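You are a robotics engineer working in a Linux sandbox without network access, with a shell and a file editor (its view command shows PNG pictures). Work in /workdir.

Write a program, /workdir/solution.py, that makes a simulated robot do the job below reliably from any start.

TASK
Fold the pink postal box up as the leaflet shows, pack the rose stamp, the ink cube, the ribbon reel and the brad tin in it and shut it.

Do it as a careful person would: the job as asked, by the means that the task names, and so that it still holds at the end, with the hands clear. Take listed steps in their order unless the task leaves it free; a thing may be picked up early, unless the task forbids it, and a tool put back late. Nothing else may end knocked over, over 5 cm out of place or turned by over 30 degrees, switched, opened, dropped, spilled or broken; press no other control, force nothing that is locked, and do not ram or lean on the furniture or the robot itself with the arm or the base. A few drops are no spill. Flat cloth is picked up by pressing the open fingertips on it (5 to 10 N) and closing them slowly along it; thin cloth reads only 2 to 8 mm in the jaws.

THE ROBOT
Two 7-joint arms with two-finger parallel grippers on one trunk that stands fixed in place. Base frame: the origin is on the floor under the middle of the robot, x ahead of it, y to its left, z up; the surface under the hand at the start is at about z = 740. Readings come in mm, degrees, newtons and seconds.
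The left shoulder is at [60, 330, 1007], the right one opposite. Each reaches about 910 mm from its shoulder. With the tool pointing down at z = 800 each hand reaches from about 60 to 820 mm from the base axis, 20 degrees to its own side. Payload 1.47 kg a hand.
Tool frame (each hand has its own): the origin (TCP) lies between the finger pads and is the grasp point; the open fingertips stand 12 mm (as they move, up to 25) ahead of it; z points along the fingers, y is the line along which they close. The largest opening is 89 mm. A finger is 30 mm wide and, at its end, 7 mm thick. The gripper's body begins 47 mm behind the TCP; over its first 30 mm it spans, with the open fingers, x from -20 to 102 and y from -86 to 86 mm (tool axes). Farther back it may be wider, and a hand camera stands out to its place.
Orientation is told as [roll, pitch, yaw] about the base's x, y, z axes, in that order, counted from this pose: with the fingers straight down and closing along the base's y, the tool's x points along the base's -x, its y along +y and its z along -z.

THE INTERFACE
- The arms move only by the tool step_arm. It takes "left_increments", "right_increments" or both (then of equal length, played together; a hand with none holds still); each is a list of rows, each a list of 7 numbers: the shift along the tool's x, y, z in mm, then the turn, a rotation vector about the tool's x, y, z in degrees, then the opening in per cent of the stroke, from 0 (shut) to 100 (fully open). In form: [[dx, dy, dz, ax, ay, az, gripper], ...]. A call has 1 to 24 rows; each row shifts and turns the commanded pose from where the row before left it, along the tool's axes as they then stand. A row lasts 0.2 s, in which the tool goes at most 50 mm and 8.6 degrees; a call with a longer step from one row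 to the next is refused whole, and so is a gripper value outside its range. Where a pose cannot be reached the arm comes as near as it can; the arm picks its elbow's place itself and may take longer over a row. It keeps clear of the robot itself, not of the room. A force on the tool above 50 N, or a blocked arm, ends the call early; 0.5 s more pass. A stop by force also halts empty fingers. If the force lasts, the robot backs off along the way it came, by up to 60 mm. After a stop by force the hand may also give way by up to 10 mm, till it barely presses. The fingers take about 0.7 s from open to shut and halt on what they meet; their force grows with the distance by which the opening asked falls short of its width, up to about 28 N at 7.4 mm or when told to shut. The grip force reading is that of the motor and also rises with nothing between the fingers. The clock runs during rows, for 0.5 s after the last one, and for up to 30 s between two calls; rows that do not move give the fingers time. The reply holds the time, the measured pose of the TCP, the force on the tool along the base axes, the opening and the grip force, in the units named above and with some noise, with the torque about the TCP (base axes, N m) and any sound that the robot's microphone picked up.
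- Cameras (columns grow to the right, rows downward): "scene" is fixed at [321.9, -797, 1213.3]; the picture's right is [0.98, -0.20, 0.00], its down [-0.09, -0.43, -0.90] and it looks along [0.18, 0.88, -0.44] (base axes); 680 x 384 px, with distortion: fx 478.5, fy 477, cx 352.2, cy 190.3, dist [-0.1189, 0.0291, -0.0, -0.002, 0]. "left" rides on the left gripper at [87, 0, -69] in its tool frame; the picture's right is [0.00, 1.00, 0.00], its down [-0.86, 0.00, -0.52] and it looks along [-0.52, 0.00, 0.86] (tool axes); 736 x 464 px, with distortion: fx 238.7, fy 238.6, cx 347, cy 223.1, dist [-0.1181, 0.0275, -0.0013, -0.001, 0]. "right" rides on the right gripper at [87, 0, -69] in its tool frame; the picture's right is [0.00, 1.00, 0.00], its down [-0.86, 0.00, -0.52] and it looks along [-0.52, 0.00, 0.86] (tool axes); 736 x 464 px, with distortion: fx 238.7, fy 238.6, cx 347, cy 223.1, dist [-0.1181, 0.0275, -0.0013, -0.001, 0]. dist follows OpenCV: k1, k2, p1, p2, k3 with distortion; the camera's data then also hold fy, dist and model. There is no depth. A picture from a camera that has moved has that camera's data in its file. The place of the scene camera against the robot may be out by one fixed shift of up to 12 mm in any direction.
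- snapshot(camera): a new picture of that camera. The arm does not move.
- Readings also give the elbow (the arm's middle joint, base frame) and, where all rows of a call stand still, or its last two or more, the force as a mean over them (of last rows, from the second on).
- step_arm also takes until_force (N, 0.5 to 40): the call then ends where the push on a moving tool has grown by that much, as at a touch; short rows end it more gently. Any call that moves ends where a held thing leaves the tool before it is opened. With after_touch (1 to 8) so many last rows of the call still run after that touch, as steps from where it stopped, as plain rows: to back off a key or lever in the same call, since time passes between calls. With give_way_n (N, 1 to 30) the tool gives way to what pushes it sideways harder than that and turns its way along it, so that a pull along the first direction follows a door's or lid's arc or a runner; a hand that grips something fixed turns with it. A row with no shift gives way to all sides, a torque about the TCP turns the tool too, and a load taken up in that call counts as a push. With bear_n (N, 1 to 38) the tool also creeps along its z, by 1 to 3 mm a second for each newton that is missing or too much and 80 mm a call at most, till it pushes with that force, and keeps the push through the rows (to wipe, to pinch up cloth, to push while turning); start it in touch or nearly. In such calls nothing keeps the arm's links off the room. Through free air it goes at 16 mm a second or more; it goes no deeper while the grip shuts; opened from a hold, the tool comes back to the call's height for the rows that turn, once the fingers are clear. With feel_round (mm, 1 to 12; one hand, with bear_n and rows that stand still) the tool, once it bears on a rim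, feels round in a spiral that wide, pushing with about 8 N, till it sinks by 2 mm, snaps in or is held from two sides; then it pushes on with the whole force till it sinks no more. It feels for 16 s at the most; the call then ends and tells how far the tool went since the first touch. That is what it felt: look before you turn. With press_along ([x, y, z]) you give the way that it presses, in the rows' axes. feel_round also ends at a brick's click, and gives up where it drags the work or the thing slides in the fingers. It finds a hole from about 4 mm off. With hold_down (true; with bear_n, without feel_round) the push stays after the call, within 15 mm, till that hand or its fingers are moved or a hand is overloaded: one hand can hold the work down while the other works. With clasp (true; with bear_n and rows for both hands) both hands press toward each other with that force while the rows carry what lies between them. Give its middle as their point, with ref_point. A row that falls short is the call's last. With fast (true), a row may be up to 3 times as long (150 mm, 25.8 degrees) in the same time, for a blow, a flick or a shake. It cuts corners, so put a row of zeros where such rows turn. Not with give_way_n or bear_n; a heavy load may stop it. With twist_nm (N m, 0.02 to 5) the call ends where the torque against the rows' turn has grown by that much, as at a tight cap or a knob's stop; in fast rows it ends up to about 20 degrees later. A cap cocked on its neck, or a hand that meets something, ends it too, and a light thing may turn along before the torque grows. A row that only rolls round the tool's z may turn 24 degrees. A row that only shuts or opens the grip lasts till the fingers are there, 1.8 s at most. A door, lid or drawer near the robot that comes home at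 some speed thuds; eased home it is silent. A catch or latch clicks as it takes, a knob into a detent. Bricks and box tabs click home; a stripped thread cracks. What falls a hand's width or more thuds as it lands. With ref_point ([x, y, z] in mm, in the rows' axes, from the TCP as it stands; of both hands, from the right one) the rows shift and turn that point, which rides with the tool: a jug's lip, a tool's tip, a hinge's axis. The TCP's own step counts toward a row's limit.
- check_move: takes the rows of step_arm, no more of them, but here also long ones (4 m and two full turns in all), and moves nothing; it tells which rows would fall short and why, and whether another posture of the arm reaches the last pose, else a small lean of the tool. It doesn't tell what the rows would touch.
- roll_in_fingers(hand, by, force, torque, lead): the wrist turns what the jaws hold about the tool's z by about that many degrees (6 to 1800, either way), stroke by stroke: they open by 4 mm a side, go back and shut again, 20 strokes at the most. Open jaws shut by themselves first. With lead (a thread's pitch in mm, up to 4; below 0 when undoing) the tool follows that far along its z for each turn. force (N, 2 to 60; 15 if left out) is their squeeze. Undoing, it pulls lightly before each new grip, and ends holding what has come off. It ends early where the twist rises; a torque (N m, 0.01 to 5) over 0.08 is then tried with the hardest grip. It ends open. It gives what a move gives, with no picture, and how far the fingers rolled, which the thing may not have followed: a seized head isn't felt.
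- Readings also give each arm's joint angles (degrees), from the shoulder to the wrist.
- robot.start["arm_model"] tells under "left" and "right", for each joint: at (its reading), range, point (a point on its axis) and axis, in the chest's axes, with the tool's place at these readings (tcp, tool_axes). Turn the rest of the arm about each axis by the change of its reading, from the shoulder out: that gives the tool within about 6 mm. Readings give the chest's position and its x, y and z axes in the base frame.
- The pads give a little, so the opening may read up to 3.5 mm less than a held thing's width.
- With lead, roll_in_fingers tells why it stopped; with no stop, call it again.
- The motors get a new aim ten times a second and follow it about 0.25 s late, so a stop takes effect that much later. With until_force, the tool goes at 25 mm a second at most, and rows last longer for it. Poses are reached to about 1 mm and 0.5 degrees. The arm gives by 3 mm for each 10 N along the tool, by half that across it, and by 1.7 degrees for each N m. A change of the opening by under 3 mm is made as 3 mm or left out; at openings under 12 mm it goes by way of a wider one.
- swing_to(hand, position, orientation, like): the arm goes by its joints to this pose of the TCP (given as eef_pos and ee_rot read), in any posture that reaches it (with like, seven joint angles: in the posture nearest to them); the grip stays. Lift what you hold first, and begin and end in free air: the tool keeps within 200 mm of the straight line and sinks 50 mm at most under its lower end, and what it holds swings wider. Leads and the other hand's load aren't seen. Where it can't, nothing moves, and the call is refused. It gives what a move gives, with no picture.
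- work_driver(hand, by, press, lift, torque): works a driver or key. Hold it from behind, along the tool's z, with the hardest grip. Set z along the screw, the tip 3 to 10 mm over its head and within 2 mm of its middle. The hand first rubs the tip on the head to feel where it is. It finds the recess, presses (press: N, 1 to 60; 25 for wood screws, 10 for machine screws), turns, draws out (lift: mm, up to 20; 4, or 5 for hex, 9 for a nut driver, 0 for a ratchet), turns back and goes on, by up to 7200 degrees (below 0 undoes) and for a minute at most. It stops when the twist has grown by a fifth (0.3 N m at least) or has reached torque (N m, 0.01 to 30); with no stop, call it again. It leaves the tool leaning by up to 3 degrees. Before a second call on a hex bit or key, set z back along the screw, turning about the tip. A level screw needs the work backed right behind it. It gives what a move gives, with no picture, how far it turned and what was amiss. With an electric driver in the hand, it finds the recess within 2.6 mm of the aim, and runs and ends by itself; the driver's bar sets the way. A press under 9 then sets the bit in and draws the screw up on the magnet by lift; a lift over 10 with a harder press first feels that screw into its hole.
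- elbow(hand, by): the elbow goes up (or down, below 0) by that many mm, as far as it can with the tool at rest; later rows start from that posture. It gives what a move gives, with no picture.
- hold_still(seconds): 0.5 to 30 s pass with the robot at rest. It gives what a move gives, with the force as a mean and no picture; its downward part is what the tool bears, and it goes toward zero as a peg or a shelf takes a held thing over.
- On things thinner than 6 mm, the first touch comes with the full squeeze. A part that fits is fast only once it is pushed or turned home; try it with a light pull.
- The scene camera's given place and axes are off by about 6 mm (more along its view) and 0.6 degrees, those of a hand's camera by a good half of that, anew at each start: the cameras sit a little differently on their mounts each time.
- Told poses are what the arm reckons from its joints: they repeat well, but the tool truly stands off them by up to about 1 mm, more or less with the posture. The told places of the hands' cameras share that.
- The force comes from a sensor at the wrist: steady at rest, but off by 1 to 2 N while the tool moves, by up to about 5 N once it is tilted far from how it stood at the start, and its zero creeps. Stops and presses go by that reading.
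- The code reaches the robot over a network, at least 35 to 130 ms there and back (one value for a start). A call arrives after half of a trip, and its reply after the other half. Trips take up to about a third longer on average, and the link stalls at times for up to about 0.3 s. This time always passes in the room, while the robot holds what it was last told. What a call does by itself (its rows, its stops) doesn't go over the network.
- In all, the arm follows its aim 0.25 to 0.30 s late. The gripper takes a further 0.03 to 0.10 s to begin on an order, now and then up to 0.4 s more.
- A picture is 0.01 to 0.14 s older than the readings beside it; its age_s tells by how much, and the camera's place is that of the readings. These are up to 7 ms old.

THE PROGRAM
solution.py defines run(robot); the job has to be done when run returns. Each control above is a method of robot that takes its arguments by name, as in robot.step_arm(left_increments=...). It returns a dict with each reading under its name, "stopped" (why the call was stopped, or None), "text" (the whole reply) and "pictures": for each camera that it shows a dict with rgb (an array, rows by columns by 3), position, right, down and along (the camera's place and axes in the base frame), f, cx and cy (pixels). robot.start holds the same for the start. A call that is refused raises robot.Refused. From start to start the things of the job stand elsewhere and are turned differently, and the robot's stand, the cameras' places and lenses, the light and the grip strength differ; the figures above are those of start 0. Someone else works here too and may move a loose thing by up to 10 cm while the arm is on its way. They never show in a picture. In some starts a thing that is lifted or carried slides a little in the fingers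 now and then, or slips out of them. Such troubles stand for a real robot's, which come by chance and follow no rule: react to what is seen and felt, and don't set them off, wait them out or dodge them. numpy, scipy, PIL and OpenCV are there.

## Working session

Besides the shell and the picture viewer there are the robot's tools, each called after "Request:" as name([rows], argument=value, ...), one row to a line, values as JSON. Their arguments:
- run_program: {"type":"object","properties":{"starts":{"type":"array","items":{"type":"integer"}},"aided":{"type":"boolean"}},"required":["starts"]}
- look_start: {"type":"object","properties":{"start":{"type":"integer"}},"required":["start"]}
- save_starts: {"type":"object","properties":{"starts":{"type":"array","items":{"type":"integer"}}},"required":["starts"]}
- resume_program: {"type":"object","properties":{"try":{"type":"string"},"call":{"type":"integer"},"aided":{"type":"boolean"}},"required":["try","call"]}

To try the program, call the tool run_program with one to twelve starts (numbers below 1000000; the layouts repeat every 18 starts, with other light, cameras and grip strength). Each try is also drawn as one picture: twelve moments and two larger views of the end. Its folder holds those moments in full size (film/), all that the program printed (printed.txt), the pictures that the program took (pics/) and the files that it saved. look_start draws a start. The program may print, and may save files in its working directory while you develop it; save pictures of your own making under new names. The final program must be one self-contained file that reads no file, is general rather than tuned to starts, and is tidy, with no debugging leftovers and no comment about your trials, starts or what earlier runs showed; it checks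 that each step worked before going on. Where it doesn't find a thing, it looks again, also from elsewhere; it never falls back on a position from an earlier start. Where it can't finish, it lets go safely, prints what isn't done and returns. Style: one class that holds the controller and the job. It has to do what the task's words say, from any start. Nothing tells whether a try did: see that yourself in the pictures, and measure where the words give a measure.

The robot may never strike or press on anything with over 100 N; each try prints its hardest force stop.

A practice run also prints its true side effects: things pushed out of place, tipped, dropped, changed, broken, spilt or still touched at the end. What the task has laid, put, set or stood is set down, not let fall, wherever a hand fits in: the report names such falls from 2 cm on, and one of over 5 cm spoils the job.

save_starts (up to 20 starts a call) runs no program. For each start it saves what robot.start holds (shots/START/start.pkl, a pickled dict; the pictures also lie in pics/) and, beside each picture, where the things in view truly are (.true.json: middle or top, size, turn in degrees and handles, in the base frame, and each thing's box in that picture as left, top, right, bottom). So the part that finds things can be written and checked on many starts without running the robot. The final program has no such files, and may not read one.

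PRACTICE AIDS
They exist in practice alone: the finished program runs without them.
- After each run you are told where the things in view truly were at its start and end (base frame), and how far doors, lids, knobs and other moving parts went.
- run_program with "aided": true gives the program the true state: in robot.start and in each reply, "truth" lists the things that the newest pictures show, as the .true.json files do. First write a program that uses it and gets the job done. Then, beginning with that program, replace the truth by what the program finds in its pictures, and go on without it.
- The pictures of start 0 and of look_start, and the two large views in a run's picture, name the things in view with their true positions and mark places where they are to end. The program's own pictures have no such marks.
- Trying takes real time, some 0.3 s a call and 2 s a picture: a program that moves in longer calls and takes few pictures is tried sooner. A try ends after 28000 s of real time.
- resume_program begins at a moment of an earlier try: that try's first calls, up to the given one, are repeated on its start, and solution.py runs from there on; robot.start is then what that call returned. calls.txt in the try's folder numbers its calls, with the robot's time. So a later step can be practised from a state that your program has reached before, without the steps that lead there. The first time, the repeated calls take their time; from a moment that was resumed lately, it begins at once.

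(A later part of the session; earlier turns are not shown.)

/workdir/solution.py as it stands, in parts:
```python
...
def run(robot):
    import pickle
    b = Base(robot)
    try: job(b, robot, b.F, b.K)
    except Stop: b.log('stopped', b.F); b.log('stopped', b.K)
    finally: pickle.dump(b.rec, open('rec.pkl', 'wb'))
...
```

```bash
cd /workdir; cat dev/base.py
```

```text
import numpy as np, cv2
from scipy.spatial.transform import Rotation as Rot
np.set_printoptions(suppress=True, precision=1, linewidth=200)
R0 = np.diag([-1.0, 1.0, -1.0])
V = lambda *a: np.array(a, float)
def rot_of(rpy):
    return Rot.from_euler('xyz', rpy, degrees=True).as_matrix() @ R0
def rpy_of(R):
    return Rot.from_matrix(R @ R0.T).as_euler('xyz', degrees=True)
def rv(axis, deg):
    return Rot.from_rotvec(np.array(axis, float) * np.radians(deg)).as_matrix()
def tipz(g):
    return float(np.interp(g, [0, 25, 50, 75, 100], [24.5, 25.3, 23.8, 19.6, 12.2]))
def cs(a):
    return np.cos(np.radians(a)), np.sin(np.radians(a))
ARM = {'left': {'axis': [[0.0, 0.0, -1.0], [0.9191, 0.3941, 0.0], [0.1286, -0.2998, -0.9453], [0.424, 0.8783, -0.2209], [-0.8705, 0.4625, 0.1681], [0.4691, 0.8831, -0.0002], [0.0004, 0.0, 1.0]], 'point': [[60.0, 330.0, 0.0], [60.0, 330.0, 0.0], [22.3, 417.8, 277.0], [69.4, 398.3, 289.6], [386.9, 249.3, 306.5], [386.9, 249.3, 306.5], [454.0, 213.6, 209.4]], 'at': [66.79, -19.04, -42.62, 114.17, -12.94, 80.34, -151.99]}, 'right': {'axis': [[0.0, 0.0, 1.0], [-0.9932, 0.1162, 0.0], [-0.0366, -0.3127, 0.9492], [-0.5571, 0.7949, 0.2404], [0.7657, 0.6037, -0.2219], [-0.6191, 0.7853, 0.0003], [-0.0003, 0.0002, -1.0]], 'point': [[60.0, -330.0, 0.0], [60.0, -330.0, 0.0], [49.3, -421.6, 278.1], [92.8, -394.3, 288.8], [380.0, -192.2, 286.0], [380.0, -192.2, 286.0], [439.7, -145.2, 189.0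]], 'at': [83.33, -18.35, -49.79, 115.3, -14.25, 77.19, -141.75]}}
class Stop(Exception): pass
class Base:
    """box frame: x away from robot side, y toward front wall, z above table"""
    def __init__(s, robot):
        s.r = robot; s.last = robot.start
        s.g = {h: round(min(100, s.last[h + '_grip_width'] / .887)) for h in ('left', 'right')}
        s.cmd = {h: s.pose(h) for h in s.g}
        s.T = {}; s.mute = []; s.rec = []; s.m = None
        s.locate()
    def pose(s, h):
        return np.array(s.last[h + '_eef_pos'], float), rot_of(s.last[h + '_ee_rot'])
    def truth(s, cam=None):
        r = s.r.snapshot(camera=cam) if cam else s.last
        for t in r.get('truth', []): s.T[t['name'].replace('pink postal box ', '')] = t
        return r
    def angles(s, cam=None):
        seen = {}
        for c in (['left', 'right', 'scene'] if cam == 'all' else [cam]):
            seen.update({t['name']: t for t in s.truth(c)['truth']})
        b = s.T['pink postal box']
        return ' '.join(f"{''.join(w[0] for w in t['name'].split()[3:]).replace('l','lid',t['name'].endswith('lid'))}={t['now']:.0f}" for _, t in sorted(seen.items()) if 'now' in t and 'postal' in t['name'] and abs(t['now']) > .6 and not any(w in t['name'] for w in s.mute)) + f" box {b['centre'][0]:.0f},{b['centre'][1]:.0f},{b['centre'][2]:.0f} {b['yaw']:.0f} t{b['tilt']}"
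    def locate(s, cam=None):
        s.truth(cam)
        if 'pink postal box' not in s.T: s.truth('scene')
        t = s.T['pink postal box']; s.frame(t['centre'], t['yaw'])
    def frame(s, c, yaw):
        if s.m is None:
            s.m = 1 if np.cos(np.radians(yaw)) < 0 else -1
            s.F, s.K = ('left', 'right')[::s.m]; s.M = np.diag([1.0, s.m, 1.0])
        s.o = np.array([c[0], c[1], 740.0]); s.B = rv([0, 0, 1], yaw - 180 * (s.m > 0)) @ s.M
    def tool(s, yaw=0, lean=(0, 0)):
        """lean: degrees that the wrist leans toward box +x, +y"""
        a = np.hypot(*lean)
        L = rv([-lean[1] / a, lean[0] / a, 0], a) if a else np.eye(3)
        return L @ rv([0, 0, 1], yaw) @ R0
    def W(s, h, p, R, g=None, ref=(0, 0, 0)):
        """world waypoint with the tip point (plus ref in tool axes) at box point p"""
        g = s.g[h] if g is None else g
        return (s.o + s.B @ (np.array(p, float) - R @ (np.array(ref) + [0, 0, tipz(g)])), s.B @ R @ s.M, g)
    def tip(s, h, ref=(0, 0, 0), cmd=False):
        p, R = s.cmd[h] if cmd else s.pose(h)
        return s.B.T @ (p + R @ s.M @ (np.array(ref) + [0, 0, tipz(s.g[h] if cmd else s.last[h + '_grip_width'] / .887)]) - s.o)
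    def force(s, h):
        return s.B.T @ np.array(s.last[h + '_wrist_force'])
    def dense(s, h, wps, step=45, turn=8):
        out = []; p0, Ra = s.cmd[h]; g0 = s.g[h]
        for p, R, g in wps:
            r = Rot.from_matrix(Ra.T @ R).as_rotvec()
            n = int(max(1, np.ceil(np.linalg.norm(p - p0) / step), np.ceil(np.degrees(np.linalg.norm(r)) / turn)))
            out += [(p0 + (p - p0) * i / n, Ra @ Rot.from_rotvec(r * i / n).as_matrix(), g) for i in range(1, n + 1)]
            p0, Ra = p, R
        return out
    def play(s, paths, step=45, turn=8, **kw):
        paths = {h: s.dense(h, w, step, turn) for h, w in paths.items()}
        n = max(map(len, paths.values()))
        paths = {h: w + [w[-1]] * (n - len(w)) for h, w in paths.items()}
        for i in range(0, n, 24):
            args = {}
            for h, w in paths.items():
                rows = []; p0, Ra = s.cmd[h]
                for p, R, g in w[i:i + 24]:
                    rows.append([float(v) for v in (*(Ra.T @ (p - p0)), *Rot.from_matrix(Ra.T @ R).as_rotvec(degrees=True), g)])
                    p0, Ra = p, R
                s.cmd[h] = (p0, Ra); s.g[h] = g
                args[h + '_increments'] = rows
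            s.last = s.r.step_arm(**args, **kw)
            if not s.last['stopped'] and 'bear_n' not in kw:
                for h in paths: s.rec.append((h, s.cmd[h], s.pose(h), s.last[h + '_wrist_force'], s.last[h + '_moment'], s.last[h + '_joint angles']))
            if s.last['stopped'] or 'bear_n' in kw:
                for h in (s.g if s.last['stopped'] else paths): s.cmd[h] = s.pose(h)
            if s.last['stopped']:
                if 'as much as was asked' not in s.last['stopped']: print('STOP', s.last['stopped']); raise Stop
                break
        for h in paths:
            e = np.linalg.norm(s.cmd[h][0] - s.pose(h)[0])
            if e > 32: print('SHORT', h, round(e), s.last['text'].split('chest axes')[-1][60:300].replace('\n', ' '))
        return s.last['stopped']
    def go(s, h, p, R, g=None, ref=(0, 0, 0), **kw):
        return s.play({h: [s.W(h, p, R, g, ref)]}, **kw)
    def path(s, h, ps, R, g=None, ref=(0, 0, 0), **kw):
        return s.play({h: [s.W(h, p, R, g, ref) for p in ps]}, **kw)
    def rel(s, h, d, g=None, **kw):
        p, R = s.cmd[h]
        return s.play({h: [(p + s.B @ np.array(d, float), R, s.g[h] if g is None else g)]}, **kw)
    def still(s, h, n=3, g=None, **kw):
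        return s.play({h: [(*s.cmd[h], s.g[h] if g is None else g)] * n}, **kw)
    def wait(s, t):
        s.last = s.r.hold_still(seconds=t)
    def sync(s, h):
        s.still(h, 2); s.cmd[h] = s.pose(h)
    def bear(s, h, n, along=(0, 0, -1)):
        s.still(h, 6, bear_n=n, hold_down=True, press_along=[float(v) for v in s.cmd[h][1].T @ s.B @ np.array(along, float)])
    def log(s, tag, h, ref=(0, 0, 0), cam=None):
        o = 'left' if h == 'right' else 'right'
        print(f"{tag} t{s.last['t']:.0f} {h[0]} tip{s.tip(h, ref)} F{s.force(h)} w{s.last[h + '_grip_width']} oF{s.force(o)} | {s.angles(cam)}")

    # ---- primitives
    def other(s, h): return 'left' if h == 'right' else 'right'
    def give(s, h, f):
        """world deflection of the tip under box-frame force f on the tool"""
        m = s.r.start['arm_model'][h] if 'arm_model' in s.r.start else ARM[h]
        R, t, J = np.eye(3), V(*s.last['chest position']), []
        p, Rt = s.pose(h); tip = p + Rt[:, 2] * 24
        for a, p, q0, q in zip(m['axis'], m['point'], m['at'], s.last[h + '_joint angles']):
            a, p = R @ a, R @ p + t
            D = rv(a, q - q0); R, t = D @ R, D @ (t - p) + p
            J.append(np.cross(a, tip - p))
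        J = np.array(J); k = V(1700, 1100, 760, 850, 420, 600, 600) * 1000
        return (J.T / k @ J + .14 * np.eye(3)) @ s.B @ f
    def loaded(s, h, w, f):
        return (w[0] - s.give(h, f), w[1], w[2])
    def bearing(s, h, f):
        return s.loaded(h, (*s.cmd[h], s.g[h]), V(*f) - s.force(h))
    def hold(s, h, xy, side, lean=40, high=70):
        R = s.tool(0, (0, lean * side))
        s.path(h, [[*xy, high], [*xy, 12]], R, 0)
        s.rel(h, [0, 0, -16], step=4, until_force=3)
        s.play({h: [s.bearing(h, (0, 0, 26))]}, step=5)
        for _ in range(2): s.play({h: [s.bearing(h, (0, 0, 30))]})
        s.log('hold', h)
    def release(s, h, up=70):
        p, R = s.pose(h)
        s.play({h: [(p + V(0, 0, 3), s.cmd[h][1], 0), (p + V(0, 0, up), s.cmd[h][1], 0)]})
    pad = False
    def panel(s, h, hinge, out, R):
        """returns tip(t, z): waypoint with the finger's face t mm outward of the hinge, its lowest corner at z"""
        out = V(*out, 0); ref = np.round(R.T @ -out) * V(15, -44.35 if s.pad else 7, 0)
        ref = ref - (ref == 0) * np.sign(R[2].round(2)) * V(15, 7, 0)
        side = R @ ref - (R @ ref @ out) * out; side[2] = 0
        return (lambda t, z: s.W(h, V(*hinge, z) + out * t + side, R, 100 * s.pad, ref)), out, ref
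    def lift(s, h, hinge, out, r, R, N=13, top=34, high=80, M=190):
        at, out, ref = s.panel(h, hinge, out, R); o = s.other(h); Z = V(0, 0, 1)
        where = lambda: ((s.tip(h, ref) - V(*hinge, 0)) @ out, s.tip(h, ref)[2])
        s.play({h: [at(r + 5, high), at(r + 5, 8), at(r + 5, 3.5), at(r + 5, 3.5)]}); f0 = s.force(h)
        bias = where()[1] - 3.5
        for z in (.3, -.9, -2.1, -3.3):
            s.play({h: [at(r + 5, z - bias)] * 2}, step=3)
            if (s.force(h) - f0)[2] > 1.5: break
        ft = (s.force(h) - f0)[2]; z = where()[1] + .35 + .03 * ft
        s.play({h: [at(r + 5, z - bias), at(r + 3, z - bias)]})
        for t in (r, r - 2, r - 4, r - 6):
            bias += .7 * (where()[1] - z)
            s.play({h: [at(t + 1, z - bias), at(t - 1, z - bias)]})
            if (s.force(h) - f0) @ out > 1.5: break
        t = t0 = where()[0]; z1 = where()[1]; z -= bias
        def low(w, f):
            d = -s.give(h, f); d[2] *= .6 if d[2] > 0 else .9
            return (w[0] + d, *w[1:])
        s.play({h: [low(at(t - x, z), out * N * x) for x in (.6, 1)], o: [s.bearing(o, -out * N * x + Z * 30) for x in (.3, .45)]})
        f = s.force(h) - f0; t, zz = where()
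        t -= .25 * (N - f @ out)
        def arc(a):
            c, n = cs(a); T = M * min(1, a / 18) / r
            return s.loaded(h, at(t - r + r * c, z + r * n), (out * c + Z * n) * N + (out * n - Z * c) * T)
        s.play({h: [arc(a) for a in np.linspace(0, top, int(top / 6.5) + 1)[1:]]})
        s.brief(f' lift z{z + bias:.1f} b{bias:.1f} ft{ft:.0f} t{t0:.1f} {t:.1f} dz{z1 - z - bias:.1f},{zz - z - bias:.1f} pre{f @ out:.1f},{f[2]:.1f}', h, out, ref, hinge)
        s.play({h: [at(t + 9, r * cs(top)[1] - 4), at(t + 9, 7)], o: [s.bearing(o, Z * 30)]})
        return t0 - r, z + .3
    def brief(s, tag, h, out, ref, hinge):
        p = s.tip(h, ref) - V(*hinge, 0); f = s.force(h)
        print(f"{tag} t{s.last['t']:.0f} p{p @ out:.1f},{p[2]:.1f} F{f @ out:.1f},{f[2]:.1f} | {s.angles()}")
    def sweep(s, h, hinge, out, r, R, amax, hold, dt, z0, deep=9, r2=None):
        at, out, ref = s.panel(h, hinge, out, R); r2 = r2 or r - 13
        def P(a, push=True):
            c, n = cs(a); f = out * np.interp(a, [10, 30, 50, 90], [9, 9, 5, 4]) * push
            if a <= 90: return s.loaded(h, at(dt + r * c + 1.5 * n - np.interp(a, [30, 60], [2, 0]), max(z0, r * n - deep)), f)
            q = np.interp(a, [90, 110], [r - deep, r2]); f = (out * n - V(0, 0, c)) * np.interp(a, [90, 160], [5, 9]) * push
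            return s.loaded(h, at(dt + q * c + 1.5 * n, 1.5 + q * n - 1.5 * c), f)
        s.brief(' rest', h, out, ref, hinge)
        s.play({h: [at(dt + r + 5, z0 + .5), at(dt + r, z0 + .5)] + [P(a) for a in [12, 19, 26, 34, 42, 52]]}); s.brief(' half', h, out, ref, hinge)
        if s.force(h) @ out < 1.5:
            s.play({h: [at(r * .6, r + 10), at(r + 8, r + 10)]}); return False
        s.play({h: [P(a) for a in [64, 77, 90, *np.linspace(90, amax, int((amax - 90) / 12) + 2)[1:]]]})
        s.wait(hold); s.brief(' held', h, out, ref, hinge)
        s.play({h: [P(a, False) for a in [*np.linspace(amax, 105, 4)[1:], 98, 92, 86, 80, 70]] + [at(r * cs(70)[0] + 6, 75)]})
        return True
    def fold(s, h, hinge, out, r, R, amax, hold, M=190, r2=None, N=13):
        for k in range(3):
            s.locate(); dt, z = s.lift(h, hinge, out, r, R, M=M, N=N); s.locate(); dt = 0
            if s.sweep(h, hinge, out, r, R, amax, hold, dt, z, r2=r2): print('DONE', k, s.angles()); return
        raise Stop
    def ear(s, h, sx, sy, emax, hold, R, repush=False):
        H = V(85 * sx, 78.3 * sy)
        def P(e, z=19):
            c, n = cs(e); d = V(-sx * n, sy * c); nn = V(sx * c, sy * n)
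            return [*(H + d * 36 + nn * (1.5 + 15 * abs(c) + 12 * abs(n))), z]
        s.path(h, [P(-35, 80), P(-35, 27)] + [P(e, np.interp(e, [0, 60], [27, 19])) for e in np.linspace(0, emax, 11)], R, 0)
        s.wait(hold); s.log(' held', h)
        ps = [P(e) for e in np.linspace(emax, 65, 5)[1:]]
        if repush: ps += [[sx * 120, sy * 118, 32], [sx * 122, sy * 60, 38]] + [[sx * x, sy * 60, 38] for x in (106, 99, 95, 95, 99, 103, 112)]
        s.path(h, ps + [[*ps[-1][:2], 80]], R, 0)
    def news(s):
        return ' '.join(f'{k}={s.last[k]}' for k in s.last if k not in s.r.start and 'mean' not in k and 'allow' not in k)
    def front(s, h, x=-30):
        R = s.tool(0); at, out, ref = s.panel(h, (x, 0), (0, 1), R); o = s.other(h); Z = V(0, 0, 1)
        s.play({h: [at(y, z) for y, z in [(192, 6), (183, 8), (176, 13), (167, 17), (154, 18), (143, 20)]]}); s.log(' curl', h, ref)
        def arc(a):
            c, n = cs(a); r = np.interp(a, [18, 41, 70], [63, 65, 68])
            return s.loaded(h, at(81.5 + r * c, 1.5 + r * n), (out * n - Z * c) * 3.5)
        s.play({h: [arc(a) for a in (25, 33, 42, 55, 68, 81)]}); s.log(' up', h, ref)
        R = s.tool(0, (-15, 0))
        def grip(y_in, z, gap):
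            return s.W(h, [x, y_in + gap / 2, z + 4], R, gap / .887)
        def skin(phi, q):
            c, n = cs(phi)
            return 80 - q * n + 1.5 * c, 59 + q * c + 1.5 * n
        y, z = skin(75, 38)
        s.play({h: [grip(77, 72, 0), grip(62, 72, 0), grip(y + 7, z, 0)]}); s.log(' over', h, ref)
        s.play({h: [grip(y + 7, z, g) for g in (9, 18, 27, 36, 45)]}); s.log(' open', h)
        for phi, q, yo in [(95, 33, 95), (115, 33, 92), (135, 34, 86), (155, 35, 84)]:
            y, z = skin(phi, q); s.play({h: [grip(y, z, yo - y)]}, step=6); s.log(f' roll {phi}', h)
            if s.force(h)[2] > 22: return
        s.play({h: [grip(67, 24, 16)]}, step=3); s.log(' near', h)
        s.rel(o, [0, 0, 50]); s.sync(o)
        Rk = s.tool(-90, (0, -20))
        s.path(o, [[50, -10, 90]], s.tool(-45, (0, -30)), 0); s.path(o, [[58, 40, 85], [58, 78, 70], [58, 78, 62]], Rk, 0); s.log(' k', o)
        for z, f, gap in [(58, 8, 15), (56, 16, 13), (55, 22, 11), (54, 26, 9), (54, 30, 0), (54, 36, 0)]:
            s.play({o: [s.loaded(o, s.W(o, [58, 78, z], Rk, 0), Z * f)] * 2, h: [grip(83 - max(gap, 10) + (max(gap, 10) - gap) / 2, z - 35, gap)] * 2}); s.log(f' press {f}', o); print(s.last[h + '_grip_width'], s.news())
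        s.truth(h); s.truth(o)
        s.rel(o, [0, -20, 60]); s.log(' k off', h)
        s.still(h, 2, g=35); s.rel(h, [0, 0, 80])
def run(robot):
    import pickle
    b = Base(robot)
    try: job(b, robot, b.F, b.K)
    except Stop: b.log('stopped', b.F); b.log('stopped', b.K)
    finally: pickle.dump(b.rec, open('rec.pkl', 'wb'))
def lidf(beta, lam):
    c, n = cs(beta); H = V(0, -81.5 - 51.1 * c, 1.5 + 51.1 * n); c, n = cs(beta + lam)
    return H, V(0, -c, n), V(0, n, c)
def axes(x, z): return np.stack([x, np.cross(z, x), z], 1)
def corner(R, d): return np.sign((R.T @ d).round(3)) * V(15, 7, 0)
X, Y, Z = np.eye(3)
def vee(b, K, beta, lam, xo, s=120, psi=None, alpha=17):
    H, e, n = lidf(beta, lam); th = 180 - beta - lam; m = th - (min(50, th) if psi is None else psi)
    ca, sa = cs(alpha); cm, sm = cs(m); u = X * ca + n * sa; z0 = n * ca - X * sa
    R = axes(e * cm + z0 * sm, z0 * cm - e * sm)
    p = H + e * s - n * 1.5 + X * (xo - 88.7 * ca) - R[:, 0] * 15 * np.clip(m / 5, -1, 1) + e * 15 * np.clip(m / 5, -1, 1) * cm
    return b.W(K, p + 44.35 * u, R, 100)
```

```bash
cd /workdir; cat dev/e_ab.py; echo ------; cat dev/e_shut.py; echo ------; cat dev/off.py; echo -----; cat dev/mock.py; echo ----; cat dev/arm.py dev/reach.py; ls runs
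```

```text
def job(b, robot, F, K):
    c = b.T['pink postal box']['centre']; amax = {439: 152, 452: 160}.get(round(c[0]), 168)
    R = b.tool(-90); R0_ = b.tool(0)
    b.play({F: [b.W(F, [0, 25, 120], b.tool(0, (0, 40)), 0)], K: [b.W(K, [-150, -40, 120], R, 0)]})
    b.hold(F, (0, 25), 1)
    for sx in (-1, 1):
        b.locate()
        if sx > 0: b.path(K, [[-120, -100, 90], [120, -100, 90]], R)
        for k in range(3):
            b.lift(K, (81.5 * sx, -35), (sx, 0), 51, R); b.locate()
            if b.sweep(K, (81.5 * sx, -48), (sx, 0), 51, R, amax, 5): break
        else: return
        b.log('SIDE', K)
    for sx in (1, -1):
        b.locate(); b.ear(K, sx, -1, 160, 4, b.tool(0, (0, -10))); b.log('EAR', K)
    b.locate(); b.hold(K, (0, -40), -1, high=90); b.release(F, 90)
    for sx in (1, -1):
        b.locate(); b.ear(F, sx, 1, 155, 4, b.tool(0, (0, 10)), True); b.log('EAR', F)
    b.go(F, [-100, 130, 100], R0_); b.go(F, [0, 190, 80], R0_)
    b.locate(F)
    b.lift(F, (0, 136), (0, 1), 51.5, R0_, N=13, top=53, k=5.5)
    b.log('FRONT', F); b.locate()
    b.front(F)
    b.still(F, 2, g=40); b.rel(F, [0, 0, 90]); b.log('END', F, cam='all')
------
def pack(b, h, name, spot, yaw, y0):
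    b.truth('scene'); t = b.T[name]; p = b.B.T @ (V(*t['centre']) - b.o); w = t['size'][1]
    iy = t['yaw'] - np.degrees(np.arctan2(b.B[1, 0], b.B[0, 0]))
    gy = y0 if name in ('ribbon reel', 'brad tin') else y0 + (iy - y0 + 90) % 180 - 90
    R = b.tool(gy); g = (w + 24) / .887
    b.path(h, [[*b.tip(h)[:2], 200], [*p[:2], 200], [*p[:2], 130]], R, g)
    b.truth(h); p = b.B.T @ (V(*b.T[name]['centre']) - b.o)
    b.path(h, [[*p[:2], 60], [*p[:2], 5]], R, g)
    b.still(h, 2, g=(w - 8) / .887)
    b.rel(h, [0, 0, 195]); R = b.tool(yaw)
    b.path(h, [[*spot, 200], [*spot, 30], [*spot, 12], [*spot, 8.5]], R)
    b.still(h, 2, g=(w + 7) / .887); b.rel(h, [0, 0, 190]); b.log('put', h, cam=h)
    print(b.B.T @ (V(*b.T[name]['centre']) - b.o))
def job(b, robot, F, K):
    b.mute = ['ear', 'front', 'inner', 'top']
    b.locate(F); b.path(F, [[0, 230, 180]], b.tool(120), 0); b.path(F, [[0, 200, 160]], b.tool(180), 0)
    b.locate(); RF = b.tool(180, (0, 50)); up = V(0, 7, 0)
    b.path(F, [[0, 160, 110], [0, 95, 40], [0, 83.5, 40]], RF, 0, up)
    def lid(A, s, lean, g=0):
        H, e, n = lidf(min(A, 89), max(0, A - 89)); R = b.tool(-180, (0, -lean)); half = g * .887 / 2
        tips = [V(0, -half - d, 0) for d in ((0, 7) if g else (-7, 7))]
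        ref = max(tips, key=lambda r: (R @ r) @ n)
        return b.W(K, H + e * s - n * 1.5, R, g, ref)
    b.play({K: [lid(25, 260, 30), lid(18, 220, 60), lid(18, 135, 60)]}); b.log('under', K, cam='all'); print(b.last[F + '_joint angles'], b.last[K + '_joint angles'])
    b.play({K: [lid(A, np.interp(A, [30, 60, 115], [135, 130, 62]), np.interp(A, [30, 70, 120], [60, 65, 50])) for A in range(25, 116, 6)]}); b.log('115', K, cam='all')
    def back(A):
        H, e, n = lidf(89, A - 89); P = H + e * np.interp(A, [115, 155], [62, 66]) - n * 1.5
        d = P - V(0, -83.5 - np.interp(A, [115, 155], [14, 0]), 38); gap = np.linalg.norm(d)
        return b.W(K, P, b.tool(-180, (0, -np.degrees(np.arctan2(d[2], d[1])))), gap / .887, (0, -gap / 2, 0))
    b.play({K: [lid(118, 62, 52, g) for g in (20, 40, 60, 80)] + [back(121)]}); b.log('121', K, cam='all')
    for As in [(125, 129, 133, 137), (141, 145, 150, 155)]:
        st = b.play({K: [back(A) for A in As]}, until_force=10); b.log(f'{As[-1]}', K, cam='all')
        if st: return
    def flap(A, f, r=25, off=0):
        H, e, n = lidf(89, A - 89); c, m = cs(f)
        return b.W(F, H + e * 152.9 + (e * c + n * m) * r + (e * m - n * c) * (1.5 + off), b.tool(180, (0, 22)), 0, up)
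    b.play({F: [b.W(F, [0, 125, 60], RF, 0, up), b.W(F, [0, 125, 100], b.tool(180, (0, 30)), 0, up), flap(155, 55, 30, 15)]}); b.log('F up', F, cam='all')
    b.play({F: [b.loaded(F, flap(155, f), Y * (f - 60) / 9) for f in (65, 75, 85, 93, 101)]}); b.log('tucked', F, cam='all')
    As = (158, 161, 164, 167)
    st = b.play({F: [b.loaded(F, flap(A, 101), Y * 4.5) for A in As], K: [back(A) for A in As]}, until_force=12); b.log('167', F, cam='all')
    b.rel(F, [0, 10, 6]); b.rel(F, [0, 20, 40]); b.log('F off', F, cam='all')
    st = b.play({K: [back(A) for A in (170, 173, 176, 179, 181)]}, until_force=12); b.wait(3); b.log('181', K, cam='all')
    b.rel(K, [0, -8, 10]); b.rel(K, [0, -40, 60]); b.log('K off', K, cam='all'); b.wait(10); b.log('later', K, cam='all')
------
"""offline helpers: build the class from src without a robot"""
import sys, glob, json, pickle, numpy as np, cv2
np.set_printoptions(suppress=True, precision=2, linewidth=220)
sys.path.insert(0, '/workdir/dev')
from reach import lay
def source():
    fs = sorted(glob.glob('/workdir/src/[a-z]_*.py'))
    return ''.join(open(f).read() for f in fs)
ns = {}
src = source()
if 'class ' not in src: src = src.replace("PANELS = cut_pattern()\n\n\n", "PANELS = cut_pattern()\nclass BoxPacker:\n    pass\n")
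exec(compile(src, 'job', 'exec'), ns); globals().update({k: v for k, v in ns.items() if not k.startswith('__')})
def blank(mirror=1):
    b = BoxPacker.__new__(BoxPacker); b.mirror = mirror; b.angles = dict.fromkeys(PANELS, 0.); b.mounts = {h: np.zeros(6) for h in HANDS}
    b.whites = {}; b.edges = {n: b.panel_edges(n) for n in PANELS}; return b
PIV = {'right side': (-81.5, 0), 'left side': (81.5, 0), 'front wall': (0, 81.5), 'wall top': (0, 132.6), 'inner wall': (0, 139.4), 'back wall': (0, -81.5), 'lid': (0, -132.6), 'lid flap': (0, -285.5)}
def true_place(T):
    """least squares pose (unmirrored yaw) from the flat blank's rounded pivots"""
    P = np.array([(0, 0)] + [p for n, p in PIV.items() if 'pink postal box ' + n in T]); Q = np.array([T['pink postal box']['centre'][:2]] + [T['pink postal box ' + n]['pivot'][:2] for n in PIV if 'pink postal box ' + n in T])
    p, q = P - P.mean(0), Q - Q.mean(0); a = np.arctan2((p[:, 0] * q[:, 1] - p[:, 1] * q[:, 0]).sum(), (p * q).sum())
    return np.array([*(Q.mean(0) - turn(Z, np.degrees(a))[:2, :2] @ P.mean(0)), np.degrees(a)])
def overlay(b, v, reach=3, scale=1):
    im = cv2.resize(v['rgb'][:, :, ::-1], None, fx=scale, fy=scale, interpolation=cv2.INTER_CUBIC).copy()
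    P = lambda p: tuple(int(round((c + .5) * scale - .5)) for c in p)
    for p in b.borders(v)[2]: cv2.circle(im, P(p), scale // 2, (255, 0, 0), -1)
    for p in b.match(v, reach)[2]: cv2.circle(im, P(p), scale // 2, (0, 255, 0), -1)
    return im
def pic(b, prefix):
    c = json.load(open(prefix + '.json')); c = {k: (np.array(v) if isinstance(v, list) else v) for k, v in c.items()}
    c['rgb'] = cv2.imread(prefix + '.png')[:, :, ::-1].copy(); return b.develop(c, prefix.split('_')[-1])
def survey(k, run='060'):
    b = blank(); vs = [b.develop(v, v['hand']) for v in pickle.load(open(f'/workdir/runs/{run}_start{k}/views.pkl', 'rb'))]
    b.set_place(b.find_blank(vs[:2])); n = b.fit(vs, mounts=True, reaches=(14, 10, 6, 4, 3, 2, 2)); return b, vs, n
-----
"""runs solution.py against ideal kinematics with random forces: catches coding errors only"""
import sys, json, pickle, glob, runpy, io, contextlib, os, numpy as np
from scipy.spatial.transform import Rotation as Rot
R0 = np.diag([-1., 1, -1])
class Robot:
    class Refused(Exception): pass
    def __init__(s, n):
        s.start = pickle.load(open(f'/workdir/shots/{n}/start.pkl', 'rb'))
        T = {t['name']: t for f in glob.glob(f'/workdir/shots/{n}/pics/*.true.json') for t in json.load(open(f))['things']}
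        s.start['truth'] = list(T.values()); s.now = dict(s.start); s.calls = 0; s.rng = np.random.default_rng(1)
    def step_arm(s, **k):
        s.calls += 1; s.now = dict(s.now)
        for h in ('left', 'right'):
            p = np.array(s.now[h + '_eef_pos'], float); R = Rot.from_euler('xyz', s.now[h + '_ee_rot'], degrees=True).as_matrix() @ R0
            rows = k.get(h + '_increments', [])
            assert len(rows) <= 24
            for r in rows:
                assert np.linalg.norm(r[:3]) <= 50.01 * (3 if k.get('fast') else 1) and np.linalg.norm(r[3:6]) <= (24 if np.hypot(r[3], r[4]) < 1e-3 else 8.6) and 0 <= r[6] <= 100, r
                p = p + R @ r[:3]; R = R @ Rot.from_rotvec(r[3:6], degrees=True).as_matrix(); s.now[h + '_grip_width'] = r[6] * .887
            s.now[h + '_eef_pos'] = list(p); s.now[h + '_ee_rot'] = list(Rot.from_matrix(R @ R0).as_euler('xyz', degrees=True))
            s.now[h + '_wrist_force'] = list(s.rng.choice([-6, 6], 3))
        s.now['t'] += .5 + .2 * max(len(k.get(h + '_increments', [])) for h in ('left', 'right')); s.now['stopped'] = None
        return s.now
    def hold_still(s, seconds): s.now['t'] += seconds; return s.now
    def snapshot(s, camera): return s.now
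r = Robot(int(sys.argv[1]) if len(sys.argv) > 1 else 0)
os.chdir('/tmp')
with contextlib.redirect_stdout(io.StringIO()) as o: runpy.run_path('/workdir/solution.py')['run'](r)
print('mock ok', r.calls, 'calls', round(r.now['t']), 's; last:', o.getvalue().splitlines()[-1][:60])
----
import numpy as np, pickle
from scipy.spatial.transform import Rotation as Rot
M = pickle.load(open('/workdir/shots/0/start.pkl','rb'))['arm_model']
def fk(h, q):
    m = M[h]; R = np.eye(3); t = np.array([0, 0, 1007.0]); P = []; A = []
    for a, p, q0, qi in zip(m['axis'], m['point'], m['at'], q):
        a = R @ np.array(a); p = R @ np.array(p) + t
        D = Rot.from_rotvec(a * np.radians(qi - q0)).as_matrix()
        R = D @ R; t = D @ (t - p) + p; P.append(p); A.append(a)
    return R @ np.array(m['tcp']) + t, R @ np.array(m['tool_axes']).T, np.array(P), np.array(A)
import json,glob,numpy as np,pickle
from scipy.spatial.transform import Rotation as Rot
def lay(k):
    T={}
    for f in glob.glob(f'/workdir/shots/{k}/pics/*.true.json'):
        j=json.load(open(f)); j=j if isinstance(j,list) else j.get('things',j.get('truth'))
        for t in j: T[t['name']]=t
    return T
if __name__=='__main__':
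  P={'sideFar K':('K',(88,-50,1),(4,0)),'sideNear K':('K',(-88,-50,1),(-4,0)),'base F':('F',(0,25,3),(0,40)),'base K':('K',(0,-40,3),(0,-40)),'earFar F':('F',(105,125,20),(0,10)),'inner F':('F',(-30,195,1),(0,0)),'roll F':('F',(-30,50,70),(-15,0)),'top K':('K',(58,78,55),(0,-20)),'lid F':('F',(0,-160,3),(0,32)),'wingFar K':('K',(80,-240,1),(4,0)),'wingNear':('K',(-80,-240,1),(-4,0)),'flap K':('K',(0,-340,1),(0,0))}
  print('  cx   cy yaw',*[n[:9].rjust(9) for n in P])
  for k in range(18):
    T=lay(k); b=T['pink postal box']; c=np.array(b['centre']); yaw=b['yaw']
    st=pickle.load(open(f'/workdir/shots/{k}/start.pkl','rb')); ch=np.array(st['chest position']); A=np.array(st['chest axes'])
    m=1 if np.cos(np.radians(yaw))<0 else -1
    B=Rot.from_euler('z',yaw-180*(m>0),degrees=True).as_matrix()@np.diag([1,m,1])
    o=[]
    for n,(h,p,l) in P.items():
        sh=ch+A.T@np.array([60,330*m*(1 if h=='F' else -1),0])
        a=np.hypot(*l); d=np.array([0,0,1.]) if not a else np.array([l[0]/a*np.sin(np.radians(a)),l[1]/a*np.sin(np.radians(a)),np.cos(np.radians(a))])
        w=np.array([c[0],c[1],740])+B@(np.array(p)+d*271)
        o.append(np.linalg.norm(w-sh))
    print(f'{k:2} {c[0]:.0f} {c[1]:4.0f} {(yaw-180*(m>0)+180)%360-180:3.0f}',*[f'{x:9.0f}' for x in o])
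002_start0
003_start0
004_start0
005_start0
006_start0
007_start0
008_start0
009_start0
010_start0
011_start0
012_start0
013_start0
014_start0
015_start0
016_start0
017_start0
018_start0
018_start2
018_start3
018_start9
019_start0
020_start0
021_start0
021_start17
021_start5
022_start0
022_start5
023_start0
023_start5
024_start0
024_start17
024_start5
025_start0
025_start17
025_start5
026_start0
026_start5
027_start0
028_start0
029_start0
029_start17
029_start5
030_start0
031_start0
032_start0
033_start0
034_start0
035_start17
036_start17
037_start17
038_start17
039_start17
040_start17
041_start17
042_start0
042_start17
042_start5
043_start0
043_start5
044_start17
045_start17
046_start17
047_start17
048_start17
049_start17
050_start17
051_start17
052_start17
053_start17
054_start17
055_start17
056_start17
057_start17
058_start17
059_start17
060_start20
060_start21
060_start27
060_start28
060_start31
060_start34
```

```bash
cd /workdir; for r in 031_start0 033_start0 035_start17 036_start17 037_start17; do echo "=== $r"; ls runs/$r; python3 - <<EOF
import re
s=open('runs/$r/solution.py').read()
i=s.rfind('def job')
print(s[i:i+3500])
EOF
done
```

```text
=== 031_start0
calls.txt
film
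film.png
pics
printed.txt
rec.pkl
solution.py
def job(b, robot, F, K):
    b.locate(F)
    b.lift(F, (0, 136), (0, 1), 51.5, b.tool(0), N=10, top=76, k=4)
    b.log('FRONT', F); b.locate()
    b.front(F)
    b.log('END', F, cam='all')

=== 033_start0
calls.txt
film
film.png
pics
printed.txt
rec.pkl
solution.py
def job(b, robot, F, K):
    b.locate(F); b.mute = ['back ear']
    b.go(F, [0, 200, 90], b.tool(0), 0)
    b.play({F: [b.W(F, [0, 200, 90], b.tool(a), 0) for a in (90, 180, 270)]})
    b.lift(F, (5, 136), (0, 1), 51.5, b.tool(270), N=10, top=76, k=4)
    b.locate()
    b.front(F)
    b.log('END', F, cam='all')

=== 035_start17
calls.txt
film
film.png
pics
printed.txt
rec.pkl
solution.py
def job(b, robot, F, K):
    b.locate(F); b.mute = ['back ear']
    b.lift(F, (-30, 136), (0, 1), 51.5, b.tool(0), N=10, top=76, k=4)
    b.locate()
    b.front(F)
    b.log('END', F, cam='all')

=== 036_start17
calls.txt
film
film.png
pics
printed.txt
rec.pkl
solution.py
def job(b, robot, F, K):
    b.locate(F); b.mute = ['back ear']; s = b; o = K; h = F; Z = V(0, 0, 1)
    Rk = s.tool(-90, (0, -20)); b.g[F] = 9 / .887
    for z, f in [(55.5, 10), (55, 20), (54, 28), (54, 36)]:
        s.play({o: [s.loaded(o, s.W(o, [58, 76, z], Rk, 0), Z * f)] * 2}); s.log(f' press {f}', o); print(s.last[h + '_grip_width'], s.news())
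    s.truth(h); s.truth(o)
    s.rel(o, [0, -20, 60]); s.log(' k off', h); print(s.news())
    s.still(h, 2, g=35); s.log(' open', h); print(s.news()); s.rel(h, [0, 0, 80])
    b.log('END', F, cam='all')

=== 037_start17
calls.txt
film
film.png
pics
printed.txt
rec.pkl
solution.py
def job(b, robot, F, K):
    b.locate(F); b.mute = ['back ear', 'front ear']; s = b; o = K; h = F; Z = V(0, 0, 1)
    Rk = s.tool(-90, (0, -20)); b.g[F] = 9 / .887
    def rep(t): s.log(t, o); print('   ', s.last[h + '_grip_width'], s.last[h + '_finger_force'], s.tip(h), s.news())
    for z, f in [(55, 20), (54, 32)]:
        s.play({o: [s.loaded(o, s.W(o, [58, 76, z], Rk, 0), Z * f)] * 2})
    rep('k')
    for d in (4, 3, 2):
        s.rel(h, [0, 0, -d]); rep('down')
    s.rel(h, [0, 0, 7])
    for w in (13, 10.2, 13.5, 10.5, 0):
        s.still(h, 3, g=w / .887); rep(f'ask {w}')
    s.rel(o, [0, -20, 60]); s.log(' k off', h); print(s.news())
    s.still(h, 2, g=45); s.log(' open', h); print(s.news())
    b.log('END', F, cam='all')
```

```bash
cd /workdir; for r in 048_start17 049_start17 056_start17 057_start17 058_start17; do echo "=== $r"; python3 - <<EOF
import re
s=open('runs/$r/solution.py').read()
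i=s.rfind('def job')
j=s.rfind('def run(robot)')
k=s.find('def lidf')
print(s[i:i+3500])
EOF
done
```

```text
=== 048_start17
def job(b, robot, F, K):
    b.mute = ['ear', 'front', 'inner', 'top', 'side']
    Z = V(0, 0, 1); X = V(1, 0, 0)
    b.locate(K)
    RK = b.tool(-180, (0, -45)); RF = b.tool(0)
    b.play({F: [b.W(F, [-30, 78.3, 30], RF, 35), b.W(F, [0, 78.3, 22], RF, 35)], K: [b.W(K, [0, -200, 150], b.tool(-135, (0, -20)), 0), b.W(K, [0, -370, 70], RK, 0)]})
    b.still(F, 3, g=0); b.log('pinch', F)
    def tilt(a):
        T = rv([1, 0, 0], -a); return b.W(F, V(0, 83, 0) + T @ V(0, -4.7, 22), T @ RF, 0)
    b.play({F: [tilt(a) for a in (3, 6, 9, 11)]}); b.log('tilt', F, cam=K)
    b.path(K, [[0, -360, 28], [0, -300, 28]], RK); b.log('under', K)
    b.play({F: [tilt(a) for a in (7, 3, 0)] + [b.loaded(F, tilt(0), Z * 10)]}); b.log('down', F, cam=K)
    def back(A, rho=220):
        c, n = cs(A); d = 1.5 + 7 * abs(cs(A - 45)[0])
        return b.W(K, [0, -81.5 - rho * c - d * n, 1.5 + rho * n - d * c], RK, 0)
    b.play({K: [back(A) for A in (18, 28, 38, 48, 58, 68, 78, 86, 92, 96)]}); b.wait(2); b.log('96', K, cam='all')
    b.play({K: [back(A) for A in (86, 74, 62, 50, 42)]}); b.log('rest', K, cam='all')
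    A = 53; H, e, n = lidf(A, 0)
    def wing(sx, w, s, g):
        c, m = cs(w); rad = X * sx * c + n * m
        return b.W(K, H + X * sx * 77 + e * s + rad * 30, axes(rad, -e), g)
    b.play({K: [back(42, 280), wing(1, 0, 225, 60)]})
    for sx in (1, -1):
        if sx < 0: b.play({K: [wing(1, 55, 235, 60), b.W(K, H + e * 235 + n * 30, axes(n, -e), 60), wing(-1, 45, 235, 60), wing(-1, 0, 225, 60)]})
        b.play({K: [wing(sx, 0, 105, 60)]}, step=30); b.log('around', K, cam=K); b.still(K, 4, g=0); b.log('pinch', K)
        b.play({K: [wing(sx, w, 105, 0) for w in range(8, 49, 8)]}); b.log('48', K, cam='scene'); print(b.last[K + '_moment'])
        b.play({K: [wing(sx, w, 105, 0) for w in range(56, 97, 8)]}); b.log('96', K, cam='scene'); print(b.last[K + '_moment'], b.last[K + '_joint angles'])
        b.play({K: [wing(sx, w, 105, 0) for w in range(88, 55, -8)]}); b.still(K, 3, g=30)
        b.play({K: [wing(sx, 55, 225, 30)]}); b.log('WING', K, cam=K)
    def flap(A, phi, r, g):
        H, e, n = lidf(A, 0); c, m = cs(phi); rad = e * c + n * m
        return b.W(K, H + e * 152.9 + rad * r, axes(X, -rad), g)
    b.play({K: [b.W(K, H + e * 235 + n * 15, axes(n, -e), 60), flap(A, 0, 80, 60)]})
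    b.play({K: [flap(A, 0, 10, 60)]}, step=30); b.log('around', K, cam=K); b.still(K, 4, g=0); b.log('pinch', K)
    b.play({K: [flap(A - 28 * f, 104 * f, 10, 0) for f in np.linspace(0, 1, 11)[1:]]}); b.log('104', K, cam='all'); print(b.last[K + '_joint angles'])
    b.play({K: [flap(25 + 30 * f, 104 - 45 * f, 10, 0) for f in np.linspace(0, 1, 7)[1:]]}); b.still(K, 3, g=30)
    b.play({K: [flap(55, 59, 80, 30)]}); b.log('FLAP', K, cam='all')
    b.still(F, 2, g=35); b.go(F, [0, 78.3, 90], RF); b.log('free', F, cam='all')

=== 049_start17
def job(b, robot, F, K):
    b.mute = ['ear', 'front', 'inner', 'top', 'side']
    Z = V(0, 0, 1); X = V(1, 0, 0)
    b.locate(K); b.g[F] = 0
    RK = b.tool(-180, (0, -45)); RF = b.tool(0)
    A = 35; H, e, n = lidf(A, 0)
    def wing(sx, w, s, g):
        c, m = cs(w); rad = X * sx * c + n * m
        return b.W(K, H + X * sx * 77 + e * s + rad * 30, axes(rad, -e), g)
    b.rel(K, [0, -60, -10]); b.rel(K, [0, -70, 70]); b.play({K: [wing(1, 0, 225, 60)]})
    for sx in (1, -1):
        if sx < 0: b.play({K: [wing(1, 55, 235, 60), b.W(K, H + e * 235 + n * 30, axes(n, -e), 60), wing(-1, 45, 235, 60), wing(-1, 0, 225, 60)]})
        b.play({K: [wing(sx, 0, 105, 60)]}, step=30); b.log('around', K, cam=K); b.still(K, 4, g=0); b.log('pinch', K)
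        b.play({K: [wing(sx, w, 105, 0) for w in range(8, 49, 8)]}); b.log('48', K, cam='scene'); print(b.last[K + '_moment'])
        b.play({K: [wing(sx, w, 105, 0) for w in range(56, 97, 8)]}); b.log('96', K, cam='scene'); print(b.last[K + '_moment'], b.last[K + '_joint angles'])
        b.play({K: [wing(sx, w, 105, 0) for w in range(88, 55, -8)]}); b.still(K, 3, g=30)
        b.play({K: [wing(sx, 55, 225, 30)]}); b.log('WING', K, cam=K)
    def flap(A, phi, r, g):
        H, e, n = lidf(A, 0); c, m = cs(phi); rad = e * c + n * m
        return b.W(K, H + e * 152.9 + rad * r, axes(X, -rad), g)
    b.play({K: [b.W(K, H + e * 235 + n * 15, axes(n, -e), 60), flap(A, 0, 80, 60)]})
    b.play({K: [flap(A, 0, 10, 60)]}, step=30); b.log('around', K, cam=K); b.still(K, 4, g=0); b.log('pinch', K)
    b.play({K: [flap(A - 15 * f, 104 * f, 10, 0) for f in np.linspace(0, 1, 11)[1:]]}); b.log('104', K, cam='all'); print(b.last[K + '_joint angles'])
    b.play({K: [flap(20 + 15 * f, 104 - 45 * f, 10, 0) for f in np.linspace(0, 1, 7)[1:]]}); b.still(K, 3, g=30)
    b.play({K: [flap(35, 59, 80, 30)]}); b.log('FLAP', K, cam='all')
    b.still(F, 2, g=35); b.go(F, [0, 78.3, 90], RF); b.log('free', F, cam='all')

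=== 056_start17
def job(b, robot, F, K):
    b.mute = ['ear', 'front', 'inner', 'top', 'side']
    b.locate(K); b.g[F] = 0
    A = 35; H, e, n = lidf(A, 0)
    def wing(sx, w, s, g, r=30):
        c, m = cs(w); rad = X * sx * c + n * m
        return b.W(K, H + X * sx * 77 + e * s + rad * r, axes(rad, -e), g)
    arc = lambda sx, a, c, s, r: b.play({K: [wing(sx, w, s, 0, r) for w in np.linspace(a, c, int(abs(c - a) / 8) + 2)[1:]]})
    b.rel(K, [0, -60, -10]); b.rel(K, [0, -70, 70]); b.play({K: [wing(1, 0, 225, 60)]})
    b.play({K: [wing(1, 0, 118, 60, 38)]}, step=30); w0 = 0
    for hold in (0, 0, 5, 20, 60):
        b.still(K, 4, g=0); arc(1, w0, 110, 118, 38)
        for _ in range(2 * (hold > 0)): b.wait(hold / 2)
        b.log(f'max {hold}', K, cam=K); print(b.last[K + '_moment']); w0 = 66
        arc(1, 110, w0, 118, 38); b.still(K, 4, g=45); b.log('  rest', K, cam=K)
    b.wait(15); b.log('  later', K, cam=K)
    b.play({K: [wing(1, 66, 235, 45, 38), b.W(K, H + e * 235 + n * 30, axes(n, -e), 60), wing(-1, 45, 235, 60), wing(-1, 0, 225, 60, 42)]})
    b.play({K: [wing(-1, 0, 120, 60, 42)]}, step=30); b.still(K, 4, g=0); w0 = 0
    for w in (110, 125, 140, 150):
        arc(-1, w0, w, 120, 42); w0 = w; b.log(f'at {w}', K, cam='all')
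    b.wait(10); arc(-1, 150, 90, 120, 42); b.still(K, 4, g=45); b.log('  rest', K, cam='all')

=== 057_start17
def job(b, robot, F, K):
    b.mute = ['ear', 'front', 'inner', 'top']
    b.locate(K); b.g[F] = 0
    A = 35; H, e, n = lidf(A, 0)
    def wing(sx, w, s, g, r=30):
        c, m = cs(w); rad = X * sx * c + n * m
        return b.W(K, H + X * sx * 77 + e * s + rad * r, axes(rad, -e), g)
    arc = lambda sx, a, c, s, r: b.play({K: [wing(sx, w, s, 0, r) for w in np.linspace(a, c, int(abs(c - a) / 8) + 2)[1:]]})
    b.play({K: [wing(-1, 90, 235, 45, 42), wing(1, 64, 235, 45, 44), wing(1, 64, 120, 45, 44)]}); b.still(K, 4, g=0)
    arc(1, 64, 154, 120, 44); b.wait(6); b.log('154', K, cam='all'); arc(1, 154, 92, 120, 44); b.still(K, 3, g=35)
    b.play({K: [wing(1, 92, 235, 35, 44)]}); b.log('WING', K, cam='all')
    def flap(A, phi, r, g):
        H, e, n = lidf(A, 0); c, m = cs(phi); rad = e * c + n * m
        return b.W(K, H + e * 152.9 + rad * r, axes(X, -rad), g)
    b.play({K: [b.W(K, H + e * 235 + n * 15, axes(n, -e), 60), flap(A, -10, 80, 70)]})
    b.play({K: [flap(A, -10, 10, 70)]}, step=30); b.still(K, 4, g=0); b.log('pinch', K, cam=K)
    b.play({K: [flap(A - 17 * f, -10 + 125 * f, 10, 0) for f in np.linspace(0, 1, 14)[1:]]}); b.wait(4); b.log('115', K, cam='all')
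    b.play({K: [flap(18 + 15 * f, 115 - 48 * f, 10, 0) for f in np.linspace(0, 1, 7)[1:]]}); b.still(K, 3, g=30)
    b.play({K: [flap(33, 67, 80, 30)]}); b.log('FLAP', K, cam='all')
    b.still(F, 2, g=35); b.go(F, [0, 78.3, 100], b.tool(0)); b.log('free', F, cam='all')
    b.play({F: [b.W(F, [-40, 130, 130], b.tool(y)) for y in (90, 180, 270)], K: [b.W(K, [0, -260, 230], b.tool(-135), 60), b.W(K, [30, -370, 200], b.tool(-90, (15, -50)), 100)]})
    RF = b.tool(270, (0, 38)); b.locate(F)
    v = lambda A, xo=100, s=90: vee(b, K, min(A, 89), max(0, A - 89), xo, s)
    b.play({F: [b.W(F, [-81.5, 100, 120], RF, 35), b.W(F, [-81.5, 37, 40], RF, 35)], K: [v(20, s=215), v(20, s=170), v(20)]})
    b.still(F, 3, g=0); b.play({F: [b.bearing(F, Z * 8)]}); b.log('pinch', F, cam='all')
    b.play({K: [v(A) for A in range(27, 126, 7)]}); b.log('125', K, cam='all')
    st = b.play({K: [v(A) for A in (129, 133, 137)]}, until_force=8); b.log('137', K, cam='all')
    if st: return
    b.still(F, 2, g=30); b.path(F, [[-81.5, 65, 76], [-81.5, 130, 110]], RF); b.log('F off', F, cam='all')
    st = b.play({K: [v(A) for A in (141, 145, 150, 155)]}, until_force=8); b.log('155', K, cam='all')

=== 058_start17
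def job(b, robot, F, K):
    b.mute = ['ear', 'front', 'inner', 'top']
    b.locate(F)
    b.play({F: [b.W(F, [0, 270, 180], b.tool(45), 60)], K: [b.W(K, [0, -240, 260], b.tool(-135), 60), b.W(K, [0, -230, 260], b.tool(-90), 60)]})
    pack(b, K, 'rose stamp', (-33, -47), -90, -90)
    b.go(K, [0, -280, 260], b.tool(-90))
    pack(b, F, 'ink cube', (33, -47), 90, 45)
    b.go(F, [0, 270, 180], b.tool(45))
    pack(b, K, 'ribbon reel', (-32, 25), -45, -45)
    pack(b, K, 'brad tin', (34, 24), -135, -90)
    b.go(K, [0, -280, 260], b.tool(-180)); b.log('packed', K, cam='all')
    b.locate(); RF = b.tool(0, (0, 50)); up = V(0, -7, 0)
    b.path(F, [[0, 160, 110], [0, 95, 40], [0, 83.5, 40]], RF, 0, up)
    def lid(A, s, lean, g=0):
        H, e, n = lidf(min(A, 89), max(0, A - 89)); R = b.tool(-180, (0, -lean)); half = g * .887 / 2
        tips = [V(0, -half - d, 0) for d in ((0, 7) if g else (-7, 7))]
        ref = max(tips, key=lambda r: (R @ r) @ n)
        return b.W(K, H + e * s - n * 1.5, R, g, ref)
    b.play({K: [lid(25, 260, 30), lid(18, 220, 60), lid(18, 135, 60)]}); b.log('under', K, cam='all')
    b.play({K: [lid(A, np.interp(A, [30, 60, 115], [135, 130, 62]), np.interp(A, [30, 70, 120], [60, 65, 50])) for A in range(25, 116, 6)]}); b.log('115', K, cam='all')
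    def back(A):
        H, e, n = lidf(89, A - 89); P = H + e * np.interp(A, [115, 155], [62, 66]) - n * 1.5
        d = P - V(0, -83.5 - np.interp(A, [115, 155], [14, 0]), 38); gap = np.linalg.norm(d)
        return b.W(K, P, b.tool(-180, (0, -np.degrees(np.arctan2(d[2], d[1])))), gap / .887, (0, -gap / 2, 0))
    b.play({K: [lid(118, 62, 52, g) for g in (20, 40, 60, 80)] + [back(121)]}); b.log('121', K, cam='all')
    for As in [(125, 129, 133, 137), (141, 145, 150, 155)]:
        st = b.play({K: [back(A) for A in As]}, until_force=10); b.log(f'{As[-1]}', K, cam='all')
        if st: return
    def flap(A, f, r=25, off=0):
        H, e, n = lidf(89, A - 89); c, m = cs(f)
        return b.W(F, H + e * 152.9 + (e * c + n * m) * r + (e * m - n * c) * (1.5 + off), b.tool(0, (0, 22)), 0, up)
    b.play({F: [b.W(F, [0, 125, 60], RF, 0, up), b.W(F, [0, 125, 100], b.tool(0, (0, 30)), 0, up), flap(155, 55, 30, 15)]}); b.log('F up', F, cam='all')
    b.play({F: [b.loaded(F, flap(155, f), Y * (f - 60) / 9) for f in (65, 75, 85, 93, 101)]}); b.log('tucked', F, cam='all')
    As = (158, 161, 164, 167)
    st = b.play({F: [b.loaded(F, flap(A, 101), Y * 4.5) for A in As], K: [back(A) for A in As]}, until_force=12); b.log('167', F, cam='all')
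    b.rel(F, [0, 10, 6]); b.rel(F, [0, 20, 40]); b.log('F off', F, cam='all')
    st = b.play({K: [back(A) for A in (170, 173, 176, 179, 181)]}, until_force=12); b.wait(3); b.log('181', K, cam='all')
    b.rel(K, [0, -8, 10]); b.rel(K, [0, -40, 60]); b.log('K off', K, cam='all'); b.wait(10); b.log('later', K, cam='all')
```

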